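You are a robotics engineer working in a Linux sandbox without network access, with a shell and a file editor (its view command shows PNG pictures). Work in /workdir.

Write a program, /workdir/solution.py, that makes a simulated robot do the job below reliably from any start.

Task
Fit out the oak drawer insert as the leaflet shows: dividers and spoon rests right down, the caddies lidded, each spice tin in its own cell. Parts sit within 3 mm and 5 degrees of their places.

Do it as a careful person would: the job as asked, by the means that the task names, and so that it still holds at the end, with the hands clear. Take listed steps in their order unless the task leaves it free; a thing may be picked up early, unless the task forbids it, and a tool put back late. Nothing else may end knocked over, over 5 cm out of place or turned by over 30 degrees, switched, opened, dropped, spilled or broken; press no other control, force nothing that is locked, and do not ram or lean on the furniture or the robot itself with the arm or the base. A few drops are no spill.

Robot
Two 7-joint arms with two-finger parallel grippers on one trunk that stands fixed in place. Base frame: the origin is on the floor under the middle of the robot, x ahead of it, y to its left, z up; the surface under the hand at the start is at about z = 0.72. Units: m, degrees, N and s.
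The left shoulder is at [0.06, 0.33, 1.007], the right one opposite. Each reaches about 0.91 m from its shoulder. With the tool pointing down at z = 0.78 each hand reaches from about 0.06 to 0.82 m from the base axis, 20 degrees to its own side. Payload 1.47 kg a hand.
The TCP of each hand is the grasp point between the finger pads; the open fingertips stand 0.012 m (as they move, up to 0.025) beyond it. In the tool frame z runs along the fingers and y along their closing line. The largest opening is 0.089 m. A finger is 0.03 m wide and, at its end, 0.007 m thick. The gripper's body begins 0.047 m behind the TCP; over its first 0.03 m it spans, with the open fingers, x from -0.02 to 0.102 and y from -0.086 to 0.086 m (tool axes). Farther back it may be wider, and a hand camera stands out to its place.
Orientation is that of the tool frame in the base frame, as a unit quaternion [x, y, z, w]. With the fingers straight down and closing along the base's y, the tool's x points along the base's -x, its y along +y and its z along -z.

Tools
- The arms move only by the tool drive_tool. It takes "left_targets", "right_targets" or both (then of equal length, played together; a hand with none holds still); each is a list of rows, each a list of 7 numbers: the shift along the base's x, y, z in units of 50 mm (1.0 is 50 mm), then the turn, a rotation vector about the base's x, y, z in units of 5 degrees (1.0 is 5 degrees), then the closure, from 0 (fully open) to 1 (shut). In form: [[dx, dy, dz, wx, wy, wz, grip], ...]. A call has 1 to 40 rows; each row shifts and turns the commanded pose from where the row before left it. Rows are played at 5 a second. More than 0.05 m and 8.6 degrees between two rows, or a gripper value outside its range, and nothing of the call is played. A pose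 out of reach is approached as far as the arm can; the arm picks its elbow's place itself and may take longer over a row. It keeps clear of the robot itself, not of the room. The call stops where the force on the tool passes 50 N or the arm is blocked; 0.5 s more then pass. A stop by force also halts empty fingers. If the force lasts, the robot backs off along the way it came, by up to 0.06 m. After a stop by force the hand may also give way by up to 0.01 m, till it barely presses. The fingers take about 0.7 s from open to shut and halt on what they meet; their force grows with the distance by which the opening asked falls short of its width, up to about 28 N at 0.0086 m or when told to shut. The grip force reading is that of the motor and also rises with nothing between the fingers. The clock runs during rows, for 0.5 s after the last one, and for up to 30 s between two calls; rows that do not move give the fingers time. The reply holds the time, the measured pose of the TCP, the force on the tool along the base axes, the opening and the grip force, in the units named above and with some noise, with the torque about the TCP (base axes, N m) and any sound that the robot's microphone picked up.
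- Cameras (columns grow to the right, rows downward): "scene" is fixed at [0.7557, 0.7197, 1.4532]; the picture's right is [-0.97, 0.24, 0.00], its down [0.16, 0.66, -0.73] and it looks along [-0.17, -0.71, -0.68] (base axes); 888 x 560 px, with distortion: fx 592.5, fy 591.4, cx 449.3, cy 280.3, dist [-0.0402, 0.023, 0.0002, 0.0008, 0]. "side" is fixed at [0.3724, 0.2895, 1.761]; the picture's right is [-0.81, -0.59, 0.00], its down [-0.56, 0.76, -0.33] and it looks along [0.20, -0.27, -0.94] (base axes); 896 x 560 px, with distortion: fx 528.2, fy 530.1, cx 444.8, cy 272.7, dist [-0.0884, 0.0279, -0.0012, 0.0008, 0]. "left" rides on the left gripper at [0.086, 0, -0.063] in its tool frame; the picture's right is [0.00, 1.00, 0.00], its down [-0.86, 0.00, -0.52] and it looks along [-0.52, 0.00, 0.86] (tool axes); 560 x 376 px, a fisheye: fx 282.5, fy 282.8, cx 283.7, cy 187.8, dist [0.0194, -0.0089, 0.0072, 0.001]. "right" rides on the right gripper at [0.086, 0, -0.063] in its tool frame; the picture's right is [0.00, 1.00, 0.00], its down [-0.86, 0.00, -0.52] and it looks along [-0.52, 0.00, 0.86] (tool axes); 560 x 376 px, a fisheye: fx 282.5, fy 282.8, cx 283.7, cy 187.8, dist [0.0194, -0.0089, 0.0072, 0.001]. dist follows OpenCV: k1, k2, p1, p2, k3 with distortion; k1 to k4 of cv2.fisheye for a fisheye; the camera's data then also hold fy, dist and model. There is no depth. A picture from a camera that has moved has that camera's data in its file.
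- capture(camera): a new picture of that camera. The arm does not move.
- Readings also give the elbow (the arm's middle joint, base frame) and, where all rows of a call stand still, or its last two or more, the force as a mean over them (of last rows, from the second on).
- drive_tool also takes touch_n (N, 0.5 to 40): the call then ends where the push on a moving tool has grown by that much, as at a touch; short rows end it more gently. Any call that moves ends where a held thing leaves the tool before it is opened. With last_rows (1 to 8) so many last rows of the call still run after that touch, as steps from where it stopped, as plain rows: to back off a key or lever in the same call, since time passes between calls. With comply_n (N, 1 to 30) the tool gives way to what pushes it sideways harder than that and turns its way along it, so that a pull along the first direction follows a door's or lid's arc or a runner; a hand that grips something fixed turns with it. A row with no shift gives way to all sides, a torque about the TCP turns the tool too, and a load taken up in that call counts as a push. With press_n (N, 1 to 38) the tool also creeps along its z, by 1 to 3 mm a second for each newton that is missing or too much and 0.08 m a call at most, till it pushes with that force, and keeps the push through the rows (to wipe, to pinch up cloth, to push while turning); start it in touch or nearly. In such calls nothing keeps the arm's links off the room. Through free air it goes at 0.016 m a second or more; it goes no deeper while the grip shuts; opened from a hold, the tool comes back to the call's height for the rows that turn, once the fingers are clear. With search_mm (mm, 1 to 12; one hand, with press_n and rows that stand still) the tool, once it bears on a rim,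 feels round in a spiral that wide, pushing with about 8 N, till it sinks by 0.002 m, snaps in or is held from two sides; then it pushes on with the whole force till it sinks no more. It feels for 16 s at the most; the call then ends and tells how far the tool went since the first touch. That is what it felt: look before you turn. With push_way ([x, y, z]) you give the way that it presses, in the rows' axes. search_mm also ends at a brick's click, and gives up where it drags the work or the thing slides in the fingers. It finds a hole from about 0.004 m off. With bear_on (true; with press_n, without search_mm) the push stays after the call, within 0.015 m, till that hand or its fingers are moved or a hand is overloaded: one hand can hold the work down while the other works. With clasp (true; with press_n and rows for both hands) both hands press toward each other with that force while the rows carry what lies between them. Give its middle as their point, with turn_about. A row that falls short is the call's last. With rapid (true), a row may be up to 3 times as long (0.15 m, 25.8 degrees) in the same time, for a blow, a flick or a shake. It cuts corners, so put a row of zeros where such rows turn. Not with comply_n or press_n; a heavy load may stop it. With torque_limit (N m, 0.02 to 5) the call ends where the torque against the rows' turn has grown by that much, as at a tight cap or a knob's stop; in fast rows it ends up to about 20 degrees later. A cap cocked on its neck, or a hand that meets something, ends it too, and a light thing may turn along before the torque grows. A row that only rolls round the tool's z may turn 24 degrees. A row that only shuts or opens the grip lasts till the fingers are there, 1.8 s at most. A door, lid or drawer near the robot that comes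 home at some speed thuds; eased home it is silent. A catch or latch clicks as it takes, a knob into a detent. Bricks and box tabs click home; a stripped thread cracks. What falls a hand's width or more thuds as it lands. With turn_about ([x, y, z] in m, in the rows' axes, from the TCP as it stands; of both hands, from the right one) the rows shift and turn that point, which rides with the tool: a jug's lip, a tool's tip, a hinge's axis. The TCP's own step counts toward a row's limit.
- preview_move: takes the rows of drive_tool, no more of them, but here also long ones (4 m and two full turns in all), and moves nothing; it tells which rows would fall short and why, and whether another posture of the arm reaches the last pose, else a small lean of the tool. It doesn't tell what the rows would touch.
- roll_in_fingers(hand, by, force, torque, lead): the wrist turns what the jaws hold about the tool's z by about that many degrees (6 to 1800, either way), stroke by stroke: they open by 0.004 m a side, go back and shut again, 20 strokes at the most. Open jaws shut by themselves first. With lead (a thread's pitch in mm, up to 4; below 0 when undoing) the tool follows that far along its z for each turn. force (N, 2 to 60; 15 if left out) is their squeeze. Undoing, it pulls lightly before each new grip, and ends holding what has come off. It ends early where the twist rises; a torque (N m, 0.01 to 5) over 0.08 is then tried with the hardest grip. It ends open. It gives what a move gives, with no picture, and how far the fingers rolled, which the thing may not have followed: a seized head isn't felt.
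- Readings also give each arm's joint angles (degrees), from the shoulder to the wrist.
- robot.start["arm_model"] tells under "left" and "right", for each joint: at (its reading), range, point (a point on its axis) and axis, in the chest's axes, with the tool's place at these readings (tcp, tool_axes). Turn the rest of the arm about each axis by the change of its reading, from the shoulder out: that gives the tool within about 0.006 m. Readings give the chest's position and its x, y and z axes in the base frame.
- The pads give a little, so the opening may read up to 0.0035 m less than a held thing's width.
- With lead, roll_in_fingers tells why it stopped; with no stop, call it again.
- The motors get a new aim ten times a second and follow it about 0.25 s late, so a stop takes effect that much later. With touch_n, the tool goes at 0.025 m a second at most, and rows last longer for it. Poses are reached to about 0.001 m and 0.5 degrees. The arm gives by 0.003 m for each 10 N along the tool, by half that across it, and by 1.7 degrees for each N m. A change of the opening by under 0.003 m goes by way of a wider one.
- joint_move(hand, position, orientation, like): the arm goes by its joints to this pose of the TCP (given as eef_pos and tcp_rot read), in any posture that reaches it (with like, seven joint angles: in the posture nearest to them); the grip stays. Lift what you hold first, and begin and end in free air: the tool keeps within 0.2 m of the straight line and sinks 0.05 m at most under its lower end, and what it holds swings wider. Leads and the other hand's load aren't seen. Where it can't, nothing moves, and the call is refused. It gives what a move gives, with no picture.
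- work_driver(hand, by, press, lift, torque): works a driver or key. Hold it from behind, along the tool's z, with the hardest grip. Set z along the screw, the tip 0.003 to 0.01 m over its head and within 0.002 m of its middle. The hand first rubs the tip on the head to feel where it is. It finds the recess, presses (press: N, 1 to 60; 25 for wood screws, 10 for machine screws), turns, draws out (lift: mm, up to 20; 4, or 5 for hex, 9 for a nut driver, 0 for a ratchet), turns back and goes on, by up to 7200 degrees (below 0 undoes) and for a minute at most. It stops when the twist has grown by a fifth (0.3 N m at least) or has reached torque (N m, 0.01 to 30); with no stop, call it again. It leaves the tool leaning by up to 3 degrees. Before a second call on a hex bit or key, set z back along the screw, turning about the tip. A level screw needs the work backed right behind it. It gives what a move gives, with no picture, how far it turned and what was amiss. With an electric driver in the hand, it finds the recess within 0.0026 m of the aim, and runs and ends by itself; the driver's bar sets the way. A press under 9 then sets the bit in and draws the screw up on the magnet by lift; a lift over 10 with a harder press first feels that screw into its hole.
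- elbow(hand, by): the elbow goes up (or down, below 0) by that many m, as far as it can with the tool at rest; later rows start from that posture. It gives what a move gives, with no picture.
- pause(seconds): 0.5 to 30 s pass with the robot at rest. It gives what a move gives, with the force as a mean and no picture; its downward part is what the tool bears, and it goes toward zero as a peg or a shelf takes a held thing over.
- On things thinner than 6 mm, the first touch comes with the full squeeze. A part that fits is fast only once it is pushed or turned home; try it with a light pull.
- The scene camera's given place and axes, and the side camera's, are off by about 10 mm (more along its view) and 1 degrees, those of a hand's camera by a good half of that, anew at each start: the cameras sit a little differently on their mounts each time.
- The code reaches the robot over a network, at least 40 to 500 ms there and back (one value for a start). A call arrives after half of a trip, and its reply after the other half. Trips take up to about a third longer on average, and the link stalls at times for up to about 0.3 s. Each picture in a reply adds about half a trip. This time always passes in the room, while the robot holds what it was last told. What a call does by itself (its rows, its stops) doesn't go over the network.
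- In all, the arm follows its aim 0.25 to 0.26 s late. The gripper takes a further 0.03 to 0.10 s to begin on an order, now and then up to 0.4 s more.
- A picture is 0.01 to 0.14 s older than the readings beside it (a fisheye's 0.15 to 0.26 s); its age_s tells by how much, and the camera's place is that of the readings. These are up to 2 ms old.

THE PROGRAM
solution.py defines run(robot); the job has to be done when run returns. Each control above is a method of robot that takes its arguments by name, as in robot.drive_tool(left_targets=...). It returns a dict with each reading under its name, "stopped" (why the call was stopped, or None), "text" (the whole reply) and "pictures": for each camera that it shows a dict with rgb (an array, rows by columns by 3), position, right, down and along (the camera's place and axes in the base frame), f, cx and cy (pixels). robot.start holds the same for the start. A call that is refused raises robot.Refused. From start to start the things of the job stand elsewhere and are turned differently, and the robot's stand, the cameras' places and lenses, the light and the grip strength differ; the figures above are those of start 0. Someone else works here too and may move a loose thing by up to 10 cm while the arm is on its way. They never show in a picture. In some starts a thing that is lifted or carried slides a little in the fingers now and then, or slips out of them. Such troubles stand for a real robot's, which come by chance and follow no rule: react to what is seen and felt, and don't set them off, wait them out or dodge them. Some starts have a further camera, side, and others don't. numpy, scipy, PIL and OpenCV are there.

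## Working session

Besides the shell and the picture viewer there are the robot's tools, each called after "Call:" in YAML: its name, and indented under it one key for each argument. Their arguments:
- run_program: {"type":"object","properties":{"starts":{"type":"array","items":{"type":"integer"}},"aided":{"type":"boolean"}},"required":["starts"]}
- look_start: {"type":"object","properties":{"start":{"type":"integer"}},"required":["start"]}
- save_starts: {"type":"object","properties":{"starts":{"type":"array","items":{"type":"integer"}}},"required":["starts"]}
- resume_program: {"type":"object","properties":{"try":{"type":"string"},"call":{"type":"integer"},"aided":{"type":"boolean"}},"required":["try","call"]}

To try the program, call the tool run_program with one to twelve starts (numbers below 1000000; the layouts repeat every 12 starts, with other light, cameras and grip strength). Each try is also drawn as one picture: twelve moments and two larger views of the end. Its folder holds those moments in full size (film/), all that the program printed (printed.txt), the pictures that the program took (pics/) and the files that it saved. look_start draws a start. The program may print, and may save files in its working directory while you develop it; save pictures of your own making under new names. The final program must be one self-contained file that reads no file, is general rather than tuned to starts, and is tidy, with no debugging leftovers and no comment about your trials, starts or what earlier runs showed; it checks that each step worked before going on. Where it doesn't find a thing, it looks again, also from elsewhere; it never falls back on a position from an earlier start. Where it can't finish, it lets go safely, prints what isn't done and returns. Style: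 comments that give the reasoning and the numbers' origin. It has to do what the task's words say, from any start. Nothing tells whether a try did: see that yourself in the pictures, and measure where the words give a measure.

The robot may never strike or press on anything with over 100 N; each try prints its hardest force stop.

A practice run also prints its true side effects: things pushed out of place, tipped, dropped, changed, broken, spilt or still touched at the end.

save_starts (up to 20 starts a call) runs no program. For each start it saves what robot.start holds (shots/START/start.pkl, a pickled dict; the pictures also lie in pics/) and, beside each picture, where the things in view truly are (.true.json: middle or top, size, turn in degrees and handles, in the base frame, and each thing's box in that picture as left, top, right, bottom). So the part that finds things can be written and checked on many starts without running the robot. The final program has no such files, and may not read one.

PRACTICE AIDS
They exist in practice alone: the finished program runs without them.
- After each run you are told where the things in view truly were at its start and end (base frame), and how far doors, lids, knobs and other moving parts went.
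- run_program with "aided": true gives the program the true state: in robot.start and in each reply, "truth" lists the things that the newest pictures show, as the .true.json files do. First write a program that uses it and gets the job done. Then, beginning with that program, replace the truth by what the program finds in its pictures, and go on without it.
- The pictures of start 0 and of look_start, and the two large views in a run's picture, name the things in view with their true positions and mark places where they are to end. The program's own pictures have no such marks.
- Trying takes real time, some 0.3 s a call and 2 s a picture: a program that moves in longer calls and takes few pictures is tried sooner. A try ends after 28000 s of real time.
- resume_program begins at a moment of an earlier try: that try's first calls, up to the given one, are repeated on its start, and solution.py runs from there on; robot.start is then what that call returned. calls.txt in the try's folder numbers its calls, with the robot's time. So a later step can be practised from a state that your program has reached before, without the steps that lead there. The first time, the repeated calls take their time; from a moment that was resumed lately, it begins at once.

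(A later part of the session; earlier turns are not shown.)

```bash
cd /workdir; cat src/30_vision.py
```

```text
# ================================================================ seeing

def ramp(value, zero, one):
    return np.clip((value - zero) / (one - zero), 0, 1)


def likeness(rgb):
    """How much each white-balanced colour looks like each stuff, from 0 to 1 (last axis).

    Hue hardly changes with the light: red 4, walnut 19, oak 31, yellow 43, green 121 degrees.
    Oak and yellow both drift up a few degrees with brightness, and so does their border.
    """
    hsv = cv2.cvtColor(rgb.reshape(1, -1, 3), cv2.COLOR_RGB2HSV).reshape(rgb.shape)
    hue, saturation, value = (hsv[..., 0] + 60) % 360 - 60, hsv[..., 1], hsv[..., 2]
    tinted = ramp(saturation, 0.14, 0.3)
    murky = ramp(value, 22, 10)                 # too dark to have a hue
    brown = tinted * ramp(hue, -15, -3)
    pale = ramp(hue, 22.5, 26)
    golden = ramp(hue - 0.025 * value, 32, 35)
    red = brown * ramp(hue, 13, 9) * ramp(value, 50, 75)
    grey = np.maximum(1 - tinted, murky)
    return np.stack([grey, brown * pale * (1 - golden),
                     np.maximum((brown * (1 - pale) - red) * ramp(value, 160, 125), murky), red,
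                     ramp(saturation, 0.1, 0.22) * ramp(hue, 70, 95) * ramp(hue, 180, 155),
                     tinted * ramp(hue - 0.025 * value, 28, 33) * ramp(hue, 65, 55) * ramp(value, 45, 70),
                     np.maximum(grey * ramp(value, 135, 95), ramp(value, 50, 35)), np.maximum(grey, 0.6), grey], -1)


def camera_pose(picture):
    axes = np.array([picture[key] for key in ("right", "down", "along")]).T
    return pose(1000 * np.array(picture["position"]), Rotation.from_matrix(axes).as_matrix())


class View:
    """One picture of a hand's fisheye camera. Its mount is the hand's, which calibrate() refines."""

    def __init__(self, picture, hand):
        self.given, self.hand = camera_pose(picture), hand
        self.focal = np.array([picture["f"], picture["fy"]])
        self.centre = np.array([picture["cx"], picture["cy"]])
        self.bend = [*np.array(picture["dist"])[::-1], 1]
        self.fingers = Thing(Shape(finger_solids(hand.opening, margin=1.5)), hand.at)
        rgb = cv2.GaussianBlur(np.asarray(picture["rgb"], np.float32), (0, 0), 0.6)
        # The table top and the fingers are grey: they give the white balance.
        some = rgb[::4, ::4].reshape(-1, 3)
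        greys = some[(np.ptp(some, axis=1) < 0.22 * some.max(1)) & (np.abs(some.max(1) - 105) < 65)]
        if len(greys) > 300:
            hand.white = np.median(greys / greys.mean(1, keepdims=True), 0)
        self.rgb = rgb / np.float32(hand.white)
        self.to_known = np.full(rgb.shape[:2], 99, np.float32)

    def knowing(self, scene):
        """The same view, with each pixel's distance from the edges that known things account for.
        Their creases and outlines are where the depth, taken at every other pixel, has a kink."""
        size, view = self.rgb.shape[1::-1], copy.copy(self)
        pixels = np.dstack(np.meshgrid(*(np.arange(0.5, n, 2) for n in size)))
        depth = np.minimum(cast(scene, self.frame[:3, 3], self.rays(pixels).reshape(-1, 3))[0], 999).reshape(pixels.shape[:2])
        smooth = cv2.resize(np.uint8(np.abs(cv2.Laplacian(depth, -1)) < depth / 300), size, interpolation=cv2.INTER_NEAREST)
        view.to_known = cv2.distanceTransform(smooth, cv2.DIST_L2, 3)
        return view

    def novelty(self, pixels, width):
        """0 on an edge of a known thing, and 1 from width pixels off."""
        return ramp(cv2.remap(self.to_known, np.float32(pixels), None, cv2.INTER_LINEAR), width - 2, width)

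    @property
    def frame(self):
        return self.given @ self.hand.mount_error

    def project(self, points):
        local = apply(inverse(self.frame), points)
        off_axis = np.hypot(local[..., 0], local[..., 1]) + 1e-9
        theta = np.arctan2(off_axis, local[..., 2])
        scale = theta * np.polyval(self.bend, theta ** 2) / off_axis
        return local[..., :2] * scale[..., None] * self.focal + self.centre

    def rays(self, pixels):
        flat = (pixels - self.centre) / self.focal
        theta = bent = np.linalg.norm(flat, axis=-1, keepdims=True)
        for _ in range(4):
            theta = bent / np.polyval(self.bend, theta ** 2)
        return np.concatenate([unit(flat) * np.sin(theta), np.cos(theta)], -1) @ self.frame[:3, :3].T

    def covers(self, pixels):
        """Inside the picture and inside the lens's image circle, which cuts off the corners."""
        return (((pixels > 5) & (pixels < np.array(self.rgb.shape[1::-1]) - 6)).all(-1)
                & (np.linalg.norm((pixels - self.centre) / self.focal, axis=-1) < 1.08))

    def colours(self, pixels):
        return cv2.remap(self.rgb, np.float32(pixels), None, cv2.INTER_LINEAR, borderMode=cv2.BORDER_REPLICATE)


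class Edges:
    """Where a thing's edges should show in a view, and where the picture has such edges near by.

    offsets and quality hold, for each visible edge point, the picture's steps along the edge's
    normal (pixels) and how well the colours on their two sides agree with the model.
    """

    def __init__(self, view, thing, scene, reach):
        self.view = view
        self.predict(thing, [thing, view.fingers] + [t for t in scene if t is not thing and t.at is not None])
        if len(self.points):
            self.weight *= 0.2 + 0.8 * view.novelty(self.pixels[None], 2)[0]
            self.measure(int(np.clip(max(reach, 1.3) * np.median(np.linalg.norm(self.gain, axis=1)), 3, 45)))

    def predict(self, thing, scene):
        view, shape, rotation = self.view, thing.shape, thing.at[:3, :3]
        eye = view.frame[:3, 3]
        points = apply(thing.at, shape.points)
        facing = np.einsum("nfk,nk->nf", shape.normals @ rotation.T, unit(eye - points))
        # A face seen at under 3 degrees blurs its two edges into one.
        sharp = (facing > 0).any(1) & ~((facing > 0) & (facing < 0.05)).any(1)
        shown = np.where(shape.smooth, facing.prod(1) < 0, sharp) & view.covers(view.project(points))
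        if not thing.held:              # its foot is lost in its own shadow
            shown &= points[:, 2] > points[:, 2].min() + 0.5
        points, tangents, own = points[shown], shape.tangents[shown] @ rotation.T, shape.edge_stuff[shown]
        pixels = view.project(points)
        motion = (view.project(points[:, None] + 0.01 * np.eye(3)) - pixels[:, None]) / 0.01
        along = np.einsum("nk,nkp->np", tangents, motion)
        across = unit(along[:, ::-1] * [1, -1])
        probes = pixels + np.array([-1.5, 0, 1.5])[:, None, None] * across
        depth, stuff = (a.reshape(3, -1) for a in cast(scene, eye, view.rays(probes.reshape(-1, 2))))
        behind = np.linalg.norm(points - eye, axis=1) - depth
        hidden = (behind[::2] > 6).any(0) & ~shape.smooth[shown] | (behind[1] > np.where(shape.smooth[shown], 4, 0.7))
        keep = (~hidden & (stuff[::2] == own).any(0)
                & (np.linalg.norm(along, axis=1) > 0.2 * np.linalg.norm(motion, axis=(1, 2))))
        self.points, self.pixels, self.across, self.own = points[keep], pixels[keep], across[keep], own[keep]
        self.sides = stuff[::2, keep]
        self.gain = np.einsum("nkp,np->nk", motion[keep], self.across)     # pixels per mm
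        scale = np.linalg.norm(self.gain, axis=1)
        # Bevels and the calibration leave 0.5 mm of doubt, which close up is more than a pixel.
        self.slack = np.hypot(0.8, 0.5 * scale)
        # Edges within one stuff show by shading alone, and far ones run together: both count for less.
        self.weight = np.where(self.sides[0] != self.sides[1], 1.0, 0.4) * np.minimum(scale / 1.2, 1) ** 2

    def measure(self, reach):
        steps = np.arange(-reach - 2, reach + 2.1, 0.5)
        line = self.pixels[:, None] + steps[:, None] * self.across[:, None]
        along = self.across[:, None, ::-1] * [1, -1]
        rgb = sum(self.view.colours(line + s * along) for s in (-1, 0, 1)) / 3
        change = np.linalg.norm(rgb[:, 2:] - rgb[:, :-2], axis=2)
        before, peak, after = change[:, 2:-4], change[:, 3:-3], change[:, 4:-2]
        self.offsets = steps[4:-4] + 0.25 * (before - after) / np.minimum(before + after - 2 * peak, -1e-6)
        # The grain is some 2 grey levels, and shading changes by about 3 percent in a pixel.
        contrast = peak / (2.5 + 0.03 * np.linalg.norm(rgb[:, 4:-4], axis=2))
        self.quality = ramp(contrast, 0.5, 2.0) * ((peak >= before) & (peak > after))
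        looks, rows = likeness(rgb), np.arange(len(rgb))
        for stuff, part in zip(self.sides, (slice(None, -8), slice(8, None))):
            # Something that isn't modelled may lie behind the thing: only its own colour is a must.
            doubt = np.where(stuff == self.own, 0.0, 0.35)[:, None]
            self.quality *= doubt + (1 - doubt) * looks[rows, part, stuff]
        self.offsets[self.quality == 0] = 1e3

    def motion(self, pivot):
        """Pixels along each normal for a shift (mm) and a turn about the pivot (degrees)."""
        return np.hstack([self.gain, np.radians(np.cross(self.points - pivot, self.gain))])

    def match(self, expected, blur):
        """For each point the best step near where it is expected, and how good that is."""
        merit = self.quality * np.exp(-0.5 * ((self.offsets - expected[:, None]) / (blur * self.slack[:, None])) ** 2)
        best = np.arange(len(merit)), merit.argmax(1)
        return self.offsets[best], merit[best]


def edges_of(thing, views, scene, reach):
    return [e for e in (Edges(view, thing, scene, reach) for view in views) if len(e.points) >= 8]


def align(edges, motions, doubt, offset, blurs):
    """The step that brings model edges onto picture edges: least squares, with outliers weighted
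    down ever more tightly. doubt (one sigma) holds offset + step near zero where nothing shows."""
    step, prior = np.zeros(len(doubt)), np.diag(np.asarray(doubt, float) ** -2)
    for blur in blurs:
        matrix, vector = prior.copy(), -prior @ offset
        for e, motion in zip(edges, motions):
            found, merit = e.match(motion @ step, blur)
            weighted = motion.T * (merit * e.weight / max(blur, 1) / e.slack ** 2)
            matrix += weighted @ motion
            vector += weighted @ found
        step = np.linalg.solve(matrix, vector)
    return step


def coarse_step(edges, motions, limits):
    """The best step on a grid within +-limits, for the up to three freedoms with a limit."""
    grid = np.array(list(itertools.product(*(np.linspace(-m, m, 15) if m else [0] for m in limits))), np.float32)
    score = np.zeros(len(grid))
    for e, motion in zip(edges, motions):
        rows = np.arange(0, len(motion), 1 + len(motion) * len(edges) // 700)
        slack = max(1.0, np.median(np.abs(motion) @ limits) / 14)       # half a grid cell, in pixels
        quality = ndimage.gaussian_filter1d(
            ndimage.maximum_filter1d(e.quality[rows], int(2 * slack) + 1), slack) * e.weight[rows, None]
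        column = np.rint(2 * grid @ np.float32(motion[rows].T) + quality.shape[1] // 2).astype(int)
        score += np.pad(quality, ((0, 0), (1, 1)))[np.arange(len(rows)), np.clip(column + 1, 0, quality.shape[1] + 1)].sum(1)
    return grid[score.argmax()].astype(float)


def support(thing, views, scene):
    """The share of the thing's visible edges that the pictures bear out, and how many there are."""
    edges = edges_of(thing, views, scene, 0)
    total = sum(e.weight.sum() for e in edges)
    return sum(e.match(np.zeros(len(e.points)), 1.3)[1] @ e.weight for e in edges) / (total + 5), total


def fit(thing, views, scene, doubt, search=None, axes=np.eye(3)):
    """Move a thing's pose onto its edges in the views, and return its support there.

    doubt and search give shifts and turns along the columns of axes: how uncertain the present
    pose is, and how far to try on a grid as well. Parallel edges make for false fits, so one from
    the grid has to be clearly better than the one near by.
    """
    basis, start, results = np.kron(np.eye(2), axes), thing.at, []

    def look(reach):
        edges = edges_of(thing, views, scene, reach)
        return edges, [e.motion(thing.middle) @ basis for e in edges]

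    for wide in (False, True) if search else (False,):
        thing.at, moved = start, np.zeros(6)
        if wide:
            reach = max(search[:3]) * 1.4 + np.radians(max(search[3:])) * thing.shape.size.max() / 2
            thing.at = nudged(thing.at, basis @ coarse_step(*look(reach), np.array(search)), thing.middle)
        for reach, blurs in ((3, (3, 2, 1.5, 1)), (0, (1.5, 1, 0.8, 0.8))):
            step = align(*look(reach), doubt, moved, blurs)
            thing.at, moved = nudged(thing.at, basis @ step, thing.middle), moved + step
        results.append((support(thing, views, scene)[0], thing.at))
    score, thing.at = results[-1] if results[-1][0] > results[0][0] + 0.08 else results[0]
    return score


def calibrate(insert, views, scene, hands):
    """Fit the insert's pose, height included, together with each camera's error on its mount
    (some 5 mm and 0.6 degrees). Views with the hand turned and tilted tell the two apart."""
    doubt = [10, 10, 10, 0.001, 0.001, 10] + [5, 5, 10, 0.6, 0.6, 0.6] * len(hands)
    moved = np.zeros(len(doubt))
    for reach, blurs in ((12, (8, 8, 6, 6, 4, 4)), (6, (4, 3, 3, 2, 2)), (3, (2, 1.5, 1, 1)), (0, (1, 0.8, 0.8))):
        edges, motions = edges_of(insert, views, scene, reach), []
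        for e in edges:
            frame = e.view.frame
            own = -e.motion(frame[:3, 3]) @ np.kron(np.eye(2), frame[:3, :3])
            motions.append(np.hstack([e.motion(insert.middle)] + [own * (e.view.hand is h) for h in hands]))
        step = align(edges, motions, doubt, moved, blurs)
        moved += step
        insert.at = nudged(insert.at, step[:6], insert.middle)
        for hand, change in zip(hands, step[6:].reshape(-1, 6)):
            hand.mount_error = hand.mount_error @ pose(change[:3], turn(*change[3:]))
    return support(insert, views, scene)[0]


PITCH, LAYER, BEARINGS = 2.5, 5.0, 12   # plan views: mm to a pixel, mm between them, edge directions


def plan_edges(views, grid, height, stuff, scene):
    """Edges of one stuff on a level plane, as a mean over views: those that truly lie at that
    height fall on one another, all others are smeared by parallax. Each is a vector at twice its
    normal's bearing, of length 1 where it is clear, so that crossing edges and grain cancel out."""
    points = np.dstack([grid, np.full(grid.shape[:2], height)])
    total, count = np.zeros(grid.shape, np.float32), np.full(grid.shape[:2], 0.5, np.float32)
    for view in views:
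        sight = points[::3, ::3] - view.frame[:3, 3]
        clear = (-unit(sight)[..., 2] > 0.55) & view.covers(view.project(points[::3, ::3]))
        depth, _ = cast([view.fingers] + scene, view.frame[:3, 3], unit(sight[clear]))
        clear[clear] = depth > np.linalg.norm(sight[clear], axis=1) + 3
        if not clear.any():
            continue
        window = ndimage.find_objects(clear.astype(int))[0]
        patch = tuple(slice(3 * s.start, 3 * s.stop) for s in window)
        pixels = view.project(points[patch])
        rgb = view.colours(pixels)
        clear = np.kron(clear[window], np.ones((3, 3), np.float32))[:len(rgb), :rgb.shape[1]] * view.novelty(pixels, 3)
        near_stuff = cv2.dilate(cv2.blur(likeness(rgb)[..., stuff], (2, 2)), np.ones((3, 3)))
        dx, dy = (cv2.Sobel(rgb, cv2.CV_32F, *order, scale=1 / 8) for order in ((1, 0), (0, 1)))
        xx, yy, xy = (dx * dx).sum(2), (dy * dy).sum(2), (dx * dy).sum(2)
        grain = 3 + 0.05 * np.linalg.norm(rgb, axis=2)
        total[patch] += np.dstack([xx - yy, 2 * xy]) * (near_stuff * clear / (xx + yy + grain ** 2))[..., None]
        count[patch] += clear
    return cv2.GaussianBlur(total / count[..., None], (0, 0), 0.7)


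def edges_from_above(kind, lie):
    """A pose with the part turned by lie, centred, and its lowest point at 0; and up to 70 points of
    the edges in its main stuff that show from above and run about level, with their bearings."""
    shape = kind.shape
    at = pose([*-(lie @ shape.middle)[:2], -(shape.points @ lie[2]).min()], lie)
    points, tangents, rising = apply(at, shape.points), shape.tangents @ lie.T, shape.normals @ lie[2]
    sky = 1e5 * UP
    depth, _ = cast([Thing(shape, at)], sky, unit(points - sky))
    shown = (np.where(shape.smooth, rising.prod(1) < 1e-9, rising.max(1) > 0.1) & (shape.edge_stuff == kind.stuff)
             & (np.abs(tangents[:, 2]) < 0.75) & (depth > np.linalg.norm(points - sky, axis=1) - 5))
    some = np.random.default_rng(0).permutation(np.flatnonzero(shown))[:70]
    return at, points[some], bearing(tangents[some])


def proposals(kind, lies, level, rises, views, area, scene):
    """Likely poses of a part, best first. Each lie is tried at every yaw, at every place in the
    area, and on a level as well as up to rises layers above it."""
    outlines = [o for o in (edges_from_above(kind, lie) for lie in lies) if len(o[1]) >= 10]
    radius = max(np.linalg.norm(points[:, :2], axis=1).max() for _, points, _ in outlines)
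    margin = int(radius / PITCH) + 2
    columns, rows = (np.diff(area, axis=0)[0] / PITCH).astype(int)
    grid = area[0] + PITCH * np.stack(np.meshgrid(*(np.arange(-margin, n + margin) for n in (columns, rows))), -1)
    layers = {int(k) + rise for _, points, _ in outlines for k in np.rint(points[:, 2] / LAYER) for rise in range(rises + 1)}
    evidence = np.zeros((BEARINGS, max(layers) + 1, *grid.shape[:2]), np.int16)
    doubled = 2 * np.pi * np.arange(BEARINGS) / BEARINGS
    for k in layers:
        seen = plan_edges(views, grid, level + LAYER * k, kind.stuff, scene)
        evidence[:, k] = -200 * np.einsum("rcv,vb->brc", seen, [np.cos(doubled), np.sin(doubled)])
    found = []
    for at, points, bearings in outlines:
        # A step of the yaw moves the far end by 6 mm.
        for yaw in spread(0, kind.period if abs(at[2, 2]) > 0.999 else 360, min(10, 340 / radius)):
            cells = np.rint(points @ turn(0, 0, yaw).T / (PITCH, PITCH, LAYER)).astype(int) + (margin, margin, 0)
            score = np.zeros((rises + 1, rows, columns), np.int16)
            for (x, y, z), b in zip(cells, np.rint((bearings + yaw) * BEARINGS / 180).astype(int) % BEARINGS):
                score += evidence[b, z:z + rises + 1, y:y + rows, x:x + columns]
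            for _ in range(3):
                z, y, x = np.unravel_index(score.argmax(), score.shape)
                place = (*(area[0] + PITCH * np.array([x, y])), level + LAYER * z)
                found.append((score[z, y, x] / (len(cells) + 10), pose(place, turn(0, 0, yaw)) @ at))
                score[:, max(0, y - 6):y + 7, max(0, x - 6):x + 7] = -9999
    log("proposals", kind.name, len(found) // 3)  #D
    return [at for _, at in sorted(found, key=lambda proposal: -proposal[0])]
```

```bash
cd /workdir; cat src/50_bench.py
```

```text
# ================================================================ what stands where

SEEN, SURE = 0.4, 0.6   # support from which a fit is believed, and from which no better one is sought
BENCH = np.array([(240, -570), (860, 490)])     # the part of the table that the hands can reach


class Part(Thing):
    def __init__(self, kind):
        super().__init__(kind.shape, None, kind.name)
        self.kind = kind
        self.place = self.seat = None   # once it is fitted: the number of its place, its pose in the insert
        self.checked = False            # seen there from all round
        self.last = None                # its last pose, if it has ever gone astray
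        self.failed = []                # tool poses with which it couldn't be picked up or pushed

    def tried(self, tools):
        """How often each of these tool poses has failed, give or take 12 degrees and 6 mm."""
        return sum((np.abs(tools - failed)[..., :3, :] < (0.2, 0.2, 0.2, 6)).all((-1, -2)) for failed in self.failed)


class Bench:
    """What is known of the things on the table."""

    def __init__(self):
        self.table = 720.0              # as given; the calibration measures it
        self.insert = Part(INSERT)
        self.parts = [Part(place.kind) for place in LEAFLET]
        self.racks, self.spots = [], []

    def scene(self, *without):
        return [t for t in [self.insert] + self.parts + self.racks if t.at is not None and t not in without]

    def missing(self):
        return [p for p in [self.insert] + self.parts if p.at is None and p.place is None]

    def put(self, part, at):
        """Note a part's pose, or None for one that has gone astray. The insert takes its parts along."""
        if at is None and part.at is not None:
            part.last = part.at
        part.at, part.place, part.checked = at, None, False
        for fitted in self.parts:
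            if fitted.place is not None:
                fitted.at = None if self.insert.at is None else self.insert.at @ fitted.seat

    def lose(self, part, likely=None):
        """Note that a part has to be looked for, from a likely pose or else from where it was."""
        self.put(part, part.at if likely is None else likely)
        self.put(part, None)

    def note_layout(self):
        """Note the racks, which the dividers stand in, and where on the table the kit's parts stood."""
        for kind in (LONG, CROSS):
            poses = [p.at for p in self.parts if p.kind is kind and p.at is not None]
            if poses:
                at = pose(np.mean(poses, 0)[:3, 3], poses[0][:3, :3])
                slots = sorted((inverse(at) @ other)[1, 3] for other in poses)
                self.racks.append(Thing(Shape(rack_solids(kind.shape.size[0], slots)), at, "rack"))
        self.spots = [thing.middle for thing in self.scene()]

    # ------------------------------------------------------------ room

    def top_under(self, points, margin, part):
        """Height of the highest thing, but for the part, within a margin of the verticals through points."""
        return max([self.table] + [t.corners[:, 2].max() for t in self.scene(part) if t.beside(points).min() < margin])

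    def openness(self, part, at):
        """How freely a part would lie at a pose: its points' mean distance from other things, of
        which 40 mm is all that fingers need, less what it lies beyond the reach of an upright hand."""
        points = apply(at, part.shape.points[::len(part.shape.points) // 60])
        room = np.min([thing.beside(points) for thing in self.scene(part)], 0)
        return np.clip(room, -10, 40).mean() - max(0, apply(at, part.shape.middle)[0] - 740) / 3

    def clearance(self, tools, points, part):
        """For each tool pose, the distance of the hand's points from all but the part (up to 8 mm)."""
        points = points @ tools[:, :3, :3].transpose(0, 2, 1) + tools[:, None, :3, 3]
        height = points[..., 2] - self.table
        # Beyond the kit stand things that aren't modelled (the leaflet, the wall): the hand keeps
        # within a funnel that opens upward from 50 mm outside the outermost parts' middles.
        known = np.array(self.spots + [thing.middle for thing in self.scene()])[:, :2]
        outside = np.maximum(points[..., :2] - known.max(0), (BENCH[0, 0], known[:, 1].min()) - points[..., :2]).max(2)
        distance = np.minimum(np.minimum(height, 8), np.minimum(50 + 0.4 * height, 130) - outside)
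        low = (height < 130) & (distance.min(1) > 0)[:, None]
        if low.any():
            points, nearest = points[low], distance[low]
            least, most = points.min(0) - 8, points.max(0) + 8
            for thing in self.scene(part):
                if (thing.corners.max(0) > least).all() and (thing.corners.min(0) < most).all():
                    nearest = np.minimum(nearest, thing.distance(points))
            distance[low] = nearest
        return distance.min(1)

    def gap(self, shape, at, part):
        """How far a shape at a pose is from the table and from all but the part; below 0 if sunk in."""
        points = apply(at, shape.points)
        core = apply(at, shape.points - 2 * shape.normals.sum(1))       # 2 mm inside its edges
        others = self.scene(part)
        if points[:, 2].min() < self.table - 3 or any((t.distance(core) < -0.5).mean() > 0.02 for t in others):
            return -1.0
        return max(0, min([points[:, 2].min() - self.table] + [t.distance(points).min() for t in others]))

    # ------------------------------------------------------------ finding things

    def best_fit(self, part, poses, views, doubt):
        """Fit a part from each of some poses; the best of those in which it could lie, with its support."""
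        best = (0.0, poses[0])
        for at in poses:
            trial = Thing(part.shape, at)
            score = fit(trial, views, self.scene(), doubt)
            if score > 0.5 * SEEN:      # it may have caught on the wrong one of like edges, such as teeth
                score = fit(trial, views, self.scene(), doubt, (11, 11, 0, 0, 0, 200 / part.shape.size.max()))
            gap = self.gap(part.shape, trial.at, part)
            log("candidate", part.name, round(score, 2), show(trial.at), round(gap, 1))  #D
            if score > best[0] and 0 <= gap < RACK + 2:
                best = (score, trial.at)
        return best

    def seek(self, part, views, area, lies, level, rises, doubt, count):
        """The best fit from the count likeliest poses that differ, or from its flips."""
        kind, poses = part.kind, []
        for at in proposals(kind, lies, level, rises, views, area, self.scene()):
            if (not any(np.less(kind.mismatch(at, other), (10, 20)).all() for other in poses)
                    and self.gap(kind.shape, raised(at, 3), part) >= 0):
                poses.append(at)
            if len(poses) == count:
                break
        if not poses:
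            return 0.0, None
        score, at = self.best_fit(part, poses, views, doubt)
        flipped = [at @ flip for flip in kind.flips if len(lies) > 1 or flip[2, 2] > 0.9]
        return max((score, at), self.best_fit(part, flipped, views, doubt) if flipped else (0, at), key=lambda found: found[0])

    def find(self, part, views, area=BENCH):
        """Look for a part that stands upright, on the table or in its rack."""
        level = self.table + RACK * (part.kind in (LONG, CROSS))
        score, at = self.seek(part, views, area, [np.eye(3)], level, 0, (5, 5, 1, 0.01, 0.01, 5), 5)
        log("find", part.name, round(score, 2), at is not None and show(at))  #D
        if score > SEEN:
            self.put(part, at)
        elif part.last is None and score > 0.7 * SEEN:
            part.last = at

    def find_fallen(self, part, views, area):
        """Look for a part in any pose, up to 75 mm over the table: about as it last was, flat on
        a face, or else leaning. A likelier way to lie wins unless another fits clearly better."""
        flat = [lie for lie in part.kind.lies if np.abs(lie[2]).max() > 0.9999]
        free, level = (5, 5, 5, 10, 10, 10), (5, 5, 5, 0.01, 0.01, 5)
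        # The insert and the racks have many long oak edges, on which a divider would seem to fit.
        views = [view.knowing(self.scene()) for view in views]
        score, at = (0.0, None) if part.last is None else self.best_fit(part, [part.last], views, free)
        for lies, rises, doubt, count in ((flat, 15, level, 10), (part.kind.lies, 12, free, 24)):
            if score < SURE:
                found = self.seek(part, views, area, lies, self.table, rises, doubt, count)
                log("hunt", count, part.name, round(found[0], 2), found[1] is not None and show(found[1]))  #D
                if found[0] > score + 0.04:
                    score, at = found
        log("fallen", part.name, round(score, 2), at is not None and show(at))  #D
        if score > SEEN:
            self.put(part, at)

    def confirm(self, part, views, least=SEEN):
        """Refine a resting part's pose in new views; if they don't bear it out, it has gone astray."""
        trial, radius = Thing(part.shape, part.at), part.shape.size.max() / 2
        score = fit(trial, views, self.scene(part), (2, 2, 0.2, 0.01, 0.01, min(3, 100 / radius)),
                    (6, 6, 0, 0, 0, min(6, 350 / radius)))
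        log("confirm", part.name, round(score, 2), delta(trial.at, part.at))  #D
        self.put(part, trial.at if score > least else None)
        return score > least

    def take_in(self, part, views, spot):
        """Look for a part in views about a spot, and see whether the loose things there still stand as they did."""
        area = np.array([spot[:2] - 130, spot[:2] + 130])
        near = [p for p in [self.insert] + self.parts if p.at is not None and p.place is None
                and p.distance(np.array([[*spot[:2], p.middle[2]]]), 999.0)[0] < 110]
        # The insert goes first, as it hides most; the others last, as the part may be hiding them.
        for thing in sorted(near + [part], key=lambda p: (p is not self.insert, p is not part)):
            if thing.at is None or not self.confirm(thing, views, 0.8 * SEEN):
                (self.find if thing is self.insert else self.find_fallen)(thing, views, area)
```

```bash
cd /workdir; cat src/40_arms.py src/60_plans.py
```

```text
# ================================================================ the arms

WIDEST = 88.9
WRIST, REACH = 247, 712     # the last joint lies 247 mm behind the TCP and gets 725 mm from the shoulder
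DOWNWARD = np.diag([1.0, -1.0, -1.0])
CAMERA = pose((86, 0, -63), turn(0, -31, 0) @ turn(0, 0, 90))       # in the tool frame, as given


class Mishap(Exception):
    """Something didn't work; what it concerns has to be looked at again."""


def attitude(yaw, tilt_x=0.0, tilt_y=0.0):
    """The tool pointing down with its camera toward a bearing, then tilted about the base's x and y."""
    return turn(tilt_x, tilt_y, 0) @ turn(0, 0, yaw) @ DOWNWARD


class Hand:
    def __init__(self, name, side):
        self.name, self.side = name, side
        self.shoulder = np.array([60, 330 * side, 1007.0])
        self.closure, self.parked = 0.0, False
        self.mount_error, self.white = np.eye(4), np.ones(3)

    def read(self, reply):
        def get(key):
            return np.array(reply[f"{self.name}_{key}"])
        self.at = pose(1000 * get("eef_pos"), Rotation.from_quat(get("tcp_rot")).as_matrix())
        self.opening, self.squeeze = 1000 * float(get("opening")), float(get("finger_force"))
        self.force, self.swivel = get("wrist_force"), get("joint angles")[2]

    def arm(self, tools):
        """From the shoulder to the wrist, were the tool at these poses."""
        return tools[..., :3, 3] - WRIST * tools[..., :3, 2] - self.shoulder

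    def twist(self, tools):
        """From the arm's bearing to the camera's, with the tool's tilt taken out. The last joint's
        stops lie at 175 degrees either way, where the camera points at the shoulder."""
        x, z = tools[..., :3, 0], tools[..., :3, 2]
        return wrapped(bearing(x + z * x[..., 2:] / (1.000001 - z[..., 2:])) - bearing(self.arm(tools)))

    def angles(self, tool):
        """Yaw and tilt as attitude() takes them. No turn between two such yaws runs into a stop."""
        tilt = unit(np.cross(-UP, tool[:3, 2])) * angle(-UP, tool[:3, 2])
        return np.array([bearing(self.arm(tool)) + self.twist(tool), *tilt[:2]])

    def strain(self, tools, steepest=52):
        """How awkward poses are for the arm; inf where one is out of reach, now or 70 mm higher.
        A sideways tilt takes up 0.7 of its angle from the last joint's range, and with the wrist
        close to the shoulder the elbow swings out. Tool and wrist stay behind a slanting line that
        keeps them 40 mm from the other hand where that is parked."""
        arm = self.arm(tools)
        reach = np.maximum(np.linalg.norm(arm, axis=-1), np.linalg.norm(arm + 70 * UP, axis=-1))
        twist, tilt = np.abs(self.twist(tools)), angle(tools[..., :3, 2], -UP)
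        cost = ((np.maximum(0, reach - 660) / 25) ** 2 + (np.maximum(0, 260 - arm[..., 0]) / 40) ** 2
                + (twist / 100) ** 4 + (tilt / 25) ** 2)
        own_side = (np.stack([tools[..., :3, 3], arm + self.shoulder]) @ (0.6, self.side, 0)).min(0) > 110
        possible = (own_side & (reach < REACH) & (arm[..., 0] > 130) & (tilt < steepest)
                    & (twist < np.minimum(135, 160 - 0.7 * tilt)))
        return np.where(possible, cost, np.inf)

    def holds(self, width):
        # The pads give by up to 3.5 mm.
        return self.squeeze > 3 and -4.5 < self.opening - width < 3.5


class Arms:
    """Both arms behind a few plain moves. All moves start from the measured pose."""

    def __init__(self, robot):
        self.robot = robot
        self.hands = self.left, self.right = Hand("left", 1), Hand("right", -1)
        self.read(robot.start)

    def other(self, hand):
        return self.right if hand is self.left else self.left

    def read(self, reply):
        for hand in self.hands:
            hand.read(reply)
        log_reply(reply)  #D
        return reply["stopped"]

    def play(self, rows, **options):
        """Play rows (mm and degrees) for one or both hands; returns why they were stopped, or None."""
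        for first in range(0, max(map(len, rows.values())), 40):
            targets = {f"{hand.name}_targets": [[*map(float, row / np.repeat([50, 5], 3)), hand.closure]
                                                for row in own[first:first + 40]] for hand, own in rows.items()}
            stopped = self.read(self.robot.drive_tool(**targets, **options))
            if stopped:
                return stopped
        return None

    def move(self, targets, step=45, rigid=False, **options):
        """Straight to a pose for each hand, in rows of at most step mm and 8 degrees.
        With rigid, the second hand keeps its place to the first all the way."""
        ends = {hand: [np.r_[t[:3, 3], hand.angles(t)] for t in (hand.at, tool)] for hand, tool in targets.items()}
        count = int(np.ceil(max(max(1, np.linalg.norm((b - a)[:3]) / step, np.abs(b - a)[3:].sum() / 8)
                                for a, b in ends.values())))
        paths = {hand: [pose(p[:3], attitude(*p[3:])) for p in np.linspace(a, b, count + 1)] for hand, (a, b) in ends.items()}
        lead = next(iter(paths.values()))
        for hand in targets:
            hand.parked = False
            if rigid:
                paths[hand] = [tool @ inverse(lead[0]) @ hand.at for tool in lead]
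        return self.play({hand: [difference(b, a) for a, b in zip(path, path[1:])] for hand, path in paths.items()}, **options)

    def go(self, targets, step=45):
        """A move through free air, which has to arrive. It is taken up again only if nothing pushes back."""
        for _ in range(2):
            stopped = self.move(targets, step)
            if not stopped and all(np.linalg.norm(difference(tool, hand.at)[:3]) < 8 for hand, tool in targets.items()):
                return
            if stopped or any(np.linalg.norm(hand.force) > 5 for hand in targets):
                break
        raise Mishap(f"a move didn't arrive ({stopped or 'it fell short'})")

    def settle(self, targets, within):
        """Friction in the joints leaves a move 1 to 3 mm short, and a full correction overshoots:
        take up 70 percent of the error until it is within limits (three shifts, three turns)."""
        for _ in range(5):
            errors = {hand: difference(tool, hand.at) for hand, tool in targets.items()}
            if (all((np.abs(error) < within).all() for error in errors.values())
                    or self.play({hand: [0.7 * np.clip(error, -4, 4)] for hand, error in errors.items()})):
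                return

    def open_to(self, hands, opening):
        for hand in hands:
            hand.closure = float(np.clip(1 - opening / WIDEST, 0, 1))
        # The fingers may start 0.5 s late and need 0.7 s for their whole way.
        self.play({hand: [np.zeros(6)] * 4 for hand in hands})

    def look(self, hand):
        # A picture is up to 0.26 s older than the pose given with it: stand still first.
        self.play({hand: [np.zeros(6)]})
        reply = self.robot.capture(camera=hand.name)
        log_picture(reply, hand)  #D
        return View(reply["pictures"][hand.name], hand)

    def raise_elbow(self, hand):
        """Left to itself the elbow wanders sideways over many moves, where it can meet the wall."""
        if abs(hand.swivel) > 20:
            self.read(self.robot.elbow(hand=hand.name, by=0.2))

    def unwind(self, hand, tool):
        """Go to a pose by the joints, into the plain posture: elbow up, wrist in mid-range."""
        self.read(self.robot.joint_move(
            hand=hand.name, position=(tool[:3, 3] / 1000).tolist(),
            orientation=Rotation.from_matrix(tool[:3, :3]).as_quat().tolist(),
            like=[float(-hand.side * bearing(hand.arm(tool))), -10, 0, 125, 0, 55, float(hand.side * hand.twist(tool))]))


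class Load:
    """A part in the fingers of one hand or both. holds: each tool's pose in the part's frame."""

    def __init__(self, arms, part, holds, width):
        self.arms, self.part, self.holds, self.width = arms, part, holds, width
        self.follow()
        self.taken_from = part.at

    def secure(self):
        return all(hand.holds(self.width) for hand in self.holds)

    def follow(self):
        """The part's pose from the hands'. Of two hands, their places say more than their turns."""
        pads = 20 * np.vstack([np.eye(3), -np.eye(3)])
        own = np.vstack([apply(hold, pads) for hold in self.holds.values()])
        there = np.vstack([apply(hand.at, pads) for hand in self.holds])
        rotation = Rotation.align_vectors(there - there.mean(0), own - own.mean(0))[0].as_matrix()
        self.part.at = pose(there.mean(0) - rotation @ own.mean(0), rotation)

    def above(self, at, height):
        """A pose of the part raised, if need be, till it and the hands are all above a height."""
        points = [apply(hold, hand_shape(self.width).points) for hold in self.holds.values()]
        return raised(at, max(0, height - apply(at, np.vstack([self.part.shape.corners, *points]))[:, 2].min()))

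    def move(self, at, step, **options):
        change = at @ inverse(self.part.at)
        stopped = self.arms.move({hand: change @ hand.at for hand in self.holds}, step, rigid=True, **options)
        self.follow()
        if not self.secure():
            raise Mishap(f"the {self.part.name} has left the fingers")
        return stopped

    def carry(self, at, step=20):
        """Take the part through free air, as Arms.go does a hand."""
        for _ in range(2):
            stopped = self.move(at, step)
            if not stopped and np.linalg.norm(difference(at, self.part.at)[:3]) < 8:
                return
            if np.linalg.norm(sum(hand.force for hand in self.holds)) > 5:
                break
        raise Mishap(f"the {self.part.name} didn't arrive ({stopped or 'it fell short'})")

    def settle(self, at, within):
        """As Arms.settle, for the part's foot."""
        for _ in range(10):
            error = difference(at, self.part.at)
            log("settle", error.round(2).tolist())  #D
            if (np.abs(error) < within).all() or self.move(nudged(self.part.at, 0.7 * error, self.part.at[:3, 3]), 5):
                return


# ================================================================ choosing grips

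GAP, TIGHT = 5, 2.5     # mm between each open pad and a part: as a rule, and where room is scarce
RUN_UP = 7              # mm behind a part at which the fingers come down to push it

# holds: each tool's pose in the part's frame. place: where the part is to go. lean: how the closing
# fingers will turn the part, in its frame. relay: a plan for the other hand, which takes over at place.
Plan = collections.namedtuple("Plan", "cost holds width place lean relay", defaults=(np.eye(4), None))


def cheapest(plans):
    return min((plan for plan in plans if np.isfinite(plan.cost)), key=lambda plan: plan.cost, default=None)


class Planner:
    def __init__(self, bench, hands):
        self.bench, self.hands = bench, hands

    def cost(self, hand, tools, width, gap, part=None):
        """Strain, plus a price for coming near things with the fingers a gap wider than width, or shut on it."""
        costs = hand.strain(tools)
        usable = np.isfinite(costs)
        if usable.any():
            tips = spots((-15, 0, 15), both_ways(width / 2, width / 2 + 7), fingertip(width))
            room = self.bench.clearance(tools[usable], np.vstack([hand_shape(width + 2 * gap).points, tips]), part)
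            costs[usable] += np.where(room > 1, 12 / np.maximum(room, 1), np.inf)
        return costs

    def pick_cost(self, hand, tools, width, part):
        costs = self.cost(hand, tools, width, GAP, part)
        cramped = np.isinf(costs)
        costs[cramped] = 8 + self.cost(hand, tools[cramped], width, TIGHT, part)
        return costs + 15 * part.tried(tools)

    def direct(self, part, place):
        """The easiest hand and grip that suit both where the part is and a place, or None."""
        symmetries, plans = part.kind.symmetries, []
        # The part ends turned from place by the difference of the symmetries that it is picked up and put down in.
        ends = place @ symmetries[None, :] @ symmetries.transpose(0, 2, 1)[:, None]
        turning = angle(ends[..., :3, 0], part.at[:3, 0]) / 60
        for hand, grip in itertools.product(self.hands, part.kind.grips):
            holds = symmetries @ grip.tool
            if max(hand.strain(at @ holds).min() for at in (part.at, place)) + grip.flaw < (plans[-1].cost if plans else np.inf):
                costs = (grip.flaw + turning + self.pick_cost(hand, part.at @ holds, grip.width, part)[:, None]
                         + self.cost(hand, place @ holds, grip.width, TIGHT, part))
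                i, j = np.unravel_index(costs.argmin(), costs.shape)
                if costs[i, j] < (plans[-1].cost if plans else np.inf):
                    plans.append(Plan(costs[i, j], {hand: holds[i]}, grip.width, ends[i, j]))
        return cheapest(plans)

    def two_handed(self, part, place):
        """A long divider goes in both hands, which sets each end as well as one hand sets a small
        part. Cameras face inward. For reach the wrists swing outward, and where that isn't enough
        the divider is leaned toward the robot about its foot, as far as the rack's play allows."""
        toward_left, plans = np.sign(part.at[1, 0]), []
        for swing, lean in itertools.product((10, 15, 20, 25, 30), (0, 2, 4, 5, 6, 7, 8)):
            holds, leaning, cost = {}, pose(rotation=turn(-lean * toward_left, 0, 0)), 2 * lean
            for hand in self.hands:
                end = hand.side * toward_left
                holds[hand] = LONG.grip((0, 0, 90 - 90 * end), 8, np.array([158 * end, 0, 33]), swing).tool
                cost += (self.pick_cost(hand, (part.at @ leaning @ holds[hand])[None], 8, part)[0]
                         + self.cost(hand, (place @ holds[hand])[None], 8, TIGHT, part)[0])
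            plans.append(Plan(cost, holds, 8, place, leaning))
        return cheapest(plans)

    def into(self, part, place):
        """A plan for taking a part to its place in one go; only one that stands about upright goes so."""
        if angle(part.at[:3, 2], UP) > 25:
            return None
        if part.kind is LONG:
            return self.two_handed(part, place) if angle(part.at[:3, 0], place[:3, 0]) < 60 else None
        return self.direct(part, place)

    def free_places(self, part, rotation):
        """Poses on the table between the robot and the kit, with 45 mm of room for the fingers:
        in the given rotation, then a quarter turn from it, and the most central ones first."""
        places = []
        for lie, y, x in itertools.product((rotation, ACROSS @ rotation), (0, 100, -100, 200, -200, 300, -300), (370, 335, 300)):
            corners = part.shape.corners @ lie.T
            at = pose((x, y, self.bench.table) - np.r_[corners.mean(0)[:2], corners[:, 2].min()], lie)
            outline = np.vstack(np.linspace(corners, corners[::-1], 12)) + at[:3, 3]
            if outline[:, 0].min() > BENCH[0, 0] and self.bench.top_under(outline, 45, part) == self.bench.table:
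                places.append(at)
        return places

    def own_places(self, part, rotation):
        """For each hand, the most central free place on its own side, if there is one."""
        places = self.free_places(part, rotation)
        return {hand: at for at in places[::-1] for hand in self.hands if hand.side * apply(at, part.shape.middle)[1] > -1}

    def options(self, hand, part, at, picking):
        """All of a hand's ways to hold a part at a pose, as plans."""
        plans = []
        for grip in part.kind.grips:
            holds = part.kind.symmetries @ grip.tool
            costs = (self.pick_cost(hand, at @ holds, grip.width, part) if picking
                     else self.cost(hand, at @ holds, grip.width, TIGHT, part))
            plans += [Plan(grip.flaw + c, {hand: hold}, grip.width, at) for c, hold in zip(costs, holds) if np.isfinite(c)]
        return plans

    def meeting(self, part, first, second):
        """The first plan with the second as its relay, at the pose in the air that suits both arms best."""
        ((giver, give),), ((taker, take),) = first.holds.items(), second.holds.items()
        # Either hand is open by GAP at some time, and neither knows the part to better than 2 mm.
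        room = Thing(hand_shape(first.width + 2 * GAP), give).distance(apply(take, hand_shape(second.width + 2 * GAP).points), 15.0).min()
        if room < 4:
            return first._replace(cost=np.inf)
        at = meeting_attitudes(taker.side) @ inverse(take)
        at[:, :3, 3] += (400, 0, self.bench.table + 190) - (at @ (give + take) / 2)[:, :3, 3]
        costs = giver.strain(at @ give, 75) + taker.strain(at @ take, 75)
        # Each wrist stays on its own side, and a long part stays about level.
        apart = taker.side * (taker.arm(at @ take) + taker.shoulder - giver.arm(at @ give) - giver.shoulder)[:, 1]
        costs[(apart < 150) | (np.ptp(at[:, 2, :3] @ part.shape.corners.T, axis=1) > 120)] = np.inf
        return first._replace(cost=first.cost + second.cost + costs.min() / 2 + 30 / room, place=at[costs.argmin()], relay=second)

    def hand_over(self, part, rotation):
        """A plan for standing a part upright on a free place: one hand takes it as it lies, and the
        other takes it over in the air, from the top."""
        plans = []
        for taker, place in self.own_places(part, rotation).items():
            giver = self.hands[taker is self.hands[0]]
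            firsts, seconds = self.options(giver, part, part.at, True), self.options(taker, part, place, False)
            if not (firsts and seconds):
                continue
            # Pairs are tried cheapest first, leaving out those whose hands' bodies would be within 130 mm.
            bodies = [np.array([apply(p.holds[hand], (0, 0, -95)) for p in ways]) for hand, ways in ((giver, firsts), (taker, seconds))]
            costs = np.add.outer([p.cost for p in firsts], [p.cost for p in seconds])
            costs[np.linalg.norm(bodies[0][:, None] - bodies[1], axis=2) < 130] = np.inf
            for i, j in zip(*np.unravel_index(np.argsort(costs, axis=None)[:6000], costs.shape)):
                if costs[i, j] + 4 >= (plans[0].cost if plans else np.inf):
                    break
                plans = sorted(plans + [self.meeting(part, firsts[i], seconds[j])], key=lambda plan: plan.cost)[:1]
        return cheapest(plans)

    def upright(self, part, rotation):
        """A plan for standing a part on a free place: with one hand if that is easy, else with two."""
        alone = [self.direct(part, at) for at in self.own_places(part, rotation).values()]
        return cheapest(plan for plan in alone if plan and plan.cost < 18) or self.hand_over(part, rotation)

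    def shove(self, part):
        """The push with shut fingers that brings a part most into the open, as the hand, its pose
        where the push begins, and its shift; None if no push gains anything."""
        bench, best, most = self.bench, None, 1.0
        strokes, present = np.arange(0, 300, 15.0), bench.openness(part, part.at)
        # It stays on the bench, and its far end within reach of another push.
        bounds = np.minimum(BENCH[0], part.corners.min(0)[:2]), np.maximum((790, BENCH[1, 1]), part.corners.max(0)[:2] + 5)

        def slides(at):
            corners = apply(at, part.shape.corners)[:, :2]
            return ((corners >= bounds[0]) & (corners <= bounds[1])).all() and bench.gap(part.shape, raised(at, 1), part) >= 0

        for yaw in bearing(part.at[:3, 0]) + np.arange(0, 360, 30):
            way = turn(0, 0, yaw)[:, 0]
            poses = itertools.takewhile(slides, (pose(stroke * way) @ part.at for stroke in strokes))
            gains = np.array([bench.openness(part, at) - present - stroke / 50 for at, stroke in zip(poses, strokes)] or [0])
            for hand, quarter, tilt_x, tilt_y, rise in itertools.product(self.hands, range(4), (0, -20, 20), (0, -15, -30), (2, 9, 16, 22, 30)):
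                rotation = attitude(yaw + 90 * quarter, tilt_x, tilt_y)
                # A finger's flat back steers the part better than its edge; a low push doesn't topple it.
                price = (quarter % 2 == 0) + rise / 15 + np.hypot(tilt_x, tilt_y) / 30
                tool = self.behind(part, way, rotation, bench.table + rise) if gains.max() - price > most else None
                if tool is not None:
                    costs = self.cost(hand, np.array([pose(s * way) @ tool for s in np.r_[0, strokes[:len(gains)] + RUN_UP]]), 0, 0, part)
                    worth = gains - np.maximum.accumulate(costs)[1:] / 4 - price - 10 * part.tried(tool)
                    if worth.max() > most:
                        best, most = (hand, tool, (strokes[worth.argmax()] + RUN_UP) * way), worth.max()
        return best

    def clasp(self, part):
        """Where both hands' shut fingers come down to take a long divider by its ends, and the shift
        that then takes it to a free place; None if there is no room or reach for that."""
        bench, tools = self.bench, {}
        shifts = [(at - part.at)[:3, 3] for at in self.free_places(part, part.at[:3, :3]) if angle(at[:3, 0], part.at[:3, 0]) < 1]
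        if part.kind is not LONG or not shifts:
            return None
        for hand in self.hands:
            way = unit(part.at[:3, 0] * [1, 1, 0]) * -hand.side * np.sign(part.at[1, 0])
            end = part.corners[np.argsort(part.corners @ way)[:4], 2]
            heights, least = {max(end.min(), bench.table) + 2, max(end.mean() - 10, end.min() + 2)}, np.inf
            for height, quarter, swing, lean in itertools.product(heights, range(4), (0, 10, 20), range(0, 46, 5)):
                # For reach the wrist swings outward and leans back, which narrows the contact.
                rotation = turn(*swing * np.cross(way, UP)) @ turn(*lean * way * hand.side) @ attitude(bearing(way) + 90 * quarter)
                tool = self.behind(part, way, rotation, height)
                if tool is not None:
                    stages = np.array([pose(s) @ tool for s in (0 * way, RUN_UP * way, shifts[0] + 3 * UP)])
                    cost = self.cost(hand, stages, 0, 0, part).sum() + swing + 6 * (quarter % 2 == 0) + 15 * part.tried(tool)
                    if cost < least:
                        tools[hand], least = tool, cost
        return (tools, shifts[0]) if len(tools) == 2 else None

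    def behind(self, part, way, rotation, height):
        """The pose of shut fingers, with their lowest corner at a height, that is RUN_UP short of
        meeting a part on a line through its middle; None if their last 15 mm would miss it."""
        tip = spots((-15, 15), (-7, 7), fingertip(0)) @ rotation.T
        lowest = tip[tip[:, 2] < tip[:, 2].min() + 3].mean(0)
        tool = pose(np.r_[part.middle[:2] - lowest[:2], height - tip[:, 2].min()], rotation)
        points = apply(tool, hand_shape(0).points)
        points = points[points[:, 2] < part.corners[:, 2].max() + 2]
        for back in np.arange(((part.middle - part.corners) @ way).max() + 30, 0, -2.5):
            touching = points[part.distance(points - back * way) < 0.5]
            if len(touching):
                beneath = part.distance(points - (back - 3) * way + 2 * UP) < 0
                return pose(-(back + RUN_UP) * way) @ tool if touching[:, 2].min() < height + 15 and beneath.any() else None
        return None

    def view(self, spot, direction, height):
        """The hand and tool pose that most easily see a spot from a direction, 235 mm off, with all
        of the hand above a height; None if neither gets there."""
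        toward = Rotation.align_vectors([-direction], [UP])[0].as_matrix()
        tools = np.array([pose(spot + 235 * direction, toward @ turn(0, 0, roll)) @ inverse(CAMERA) for roll in range(0, 360, 15)])
        tools[:, :3, 3] += np.outer([max(0, height - apply(tool, hand_shape(WIDEST).points)[:, 2].min()) for tool in tools],
                                    direction / direction[2])
        costs = np.array([self.cost(hand, tools, WIDEST, 0) + 2 * (hand.side * spot[1] < 0) for hand in self.hands])
        i, j = np.unravel_index(costs.argmin(), costs.shape)
        return (self.hands[i], tools[j]) if np.isfinite(costs[i, j]) else None


@functools.lru_cache(None)
def meeting_attitudes(side):
    """Tool attitudes for a hand-over: any yaw, and tilted toward the other arm's side."""
    tilts = [(0, 0)] + [(-side * tilt * np.cos(a), tilt * np.sin(a)) for tilt in (20, 40, 55, 70) for a in np.radians([-60, -30, 0, 30, 60])]
    return np.array([pose(rotation=attitude(yaw, *tilt)) for yaw in range(0, 360, 20) for tilt in tilts])
```

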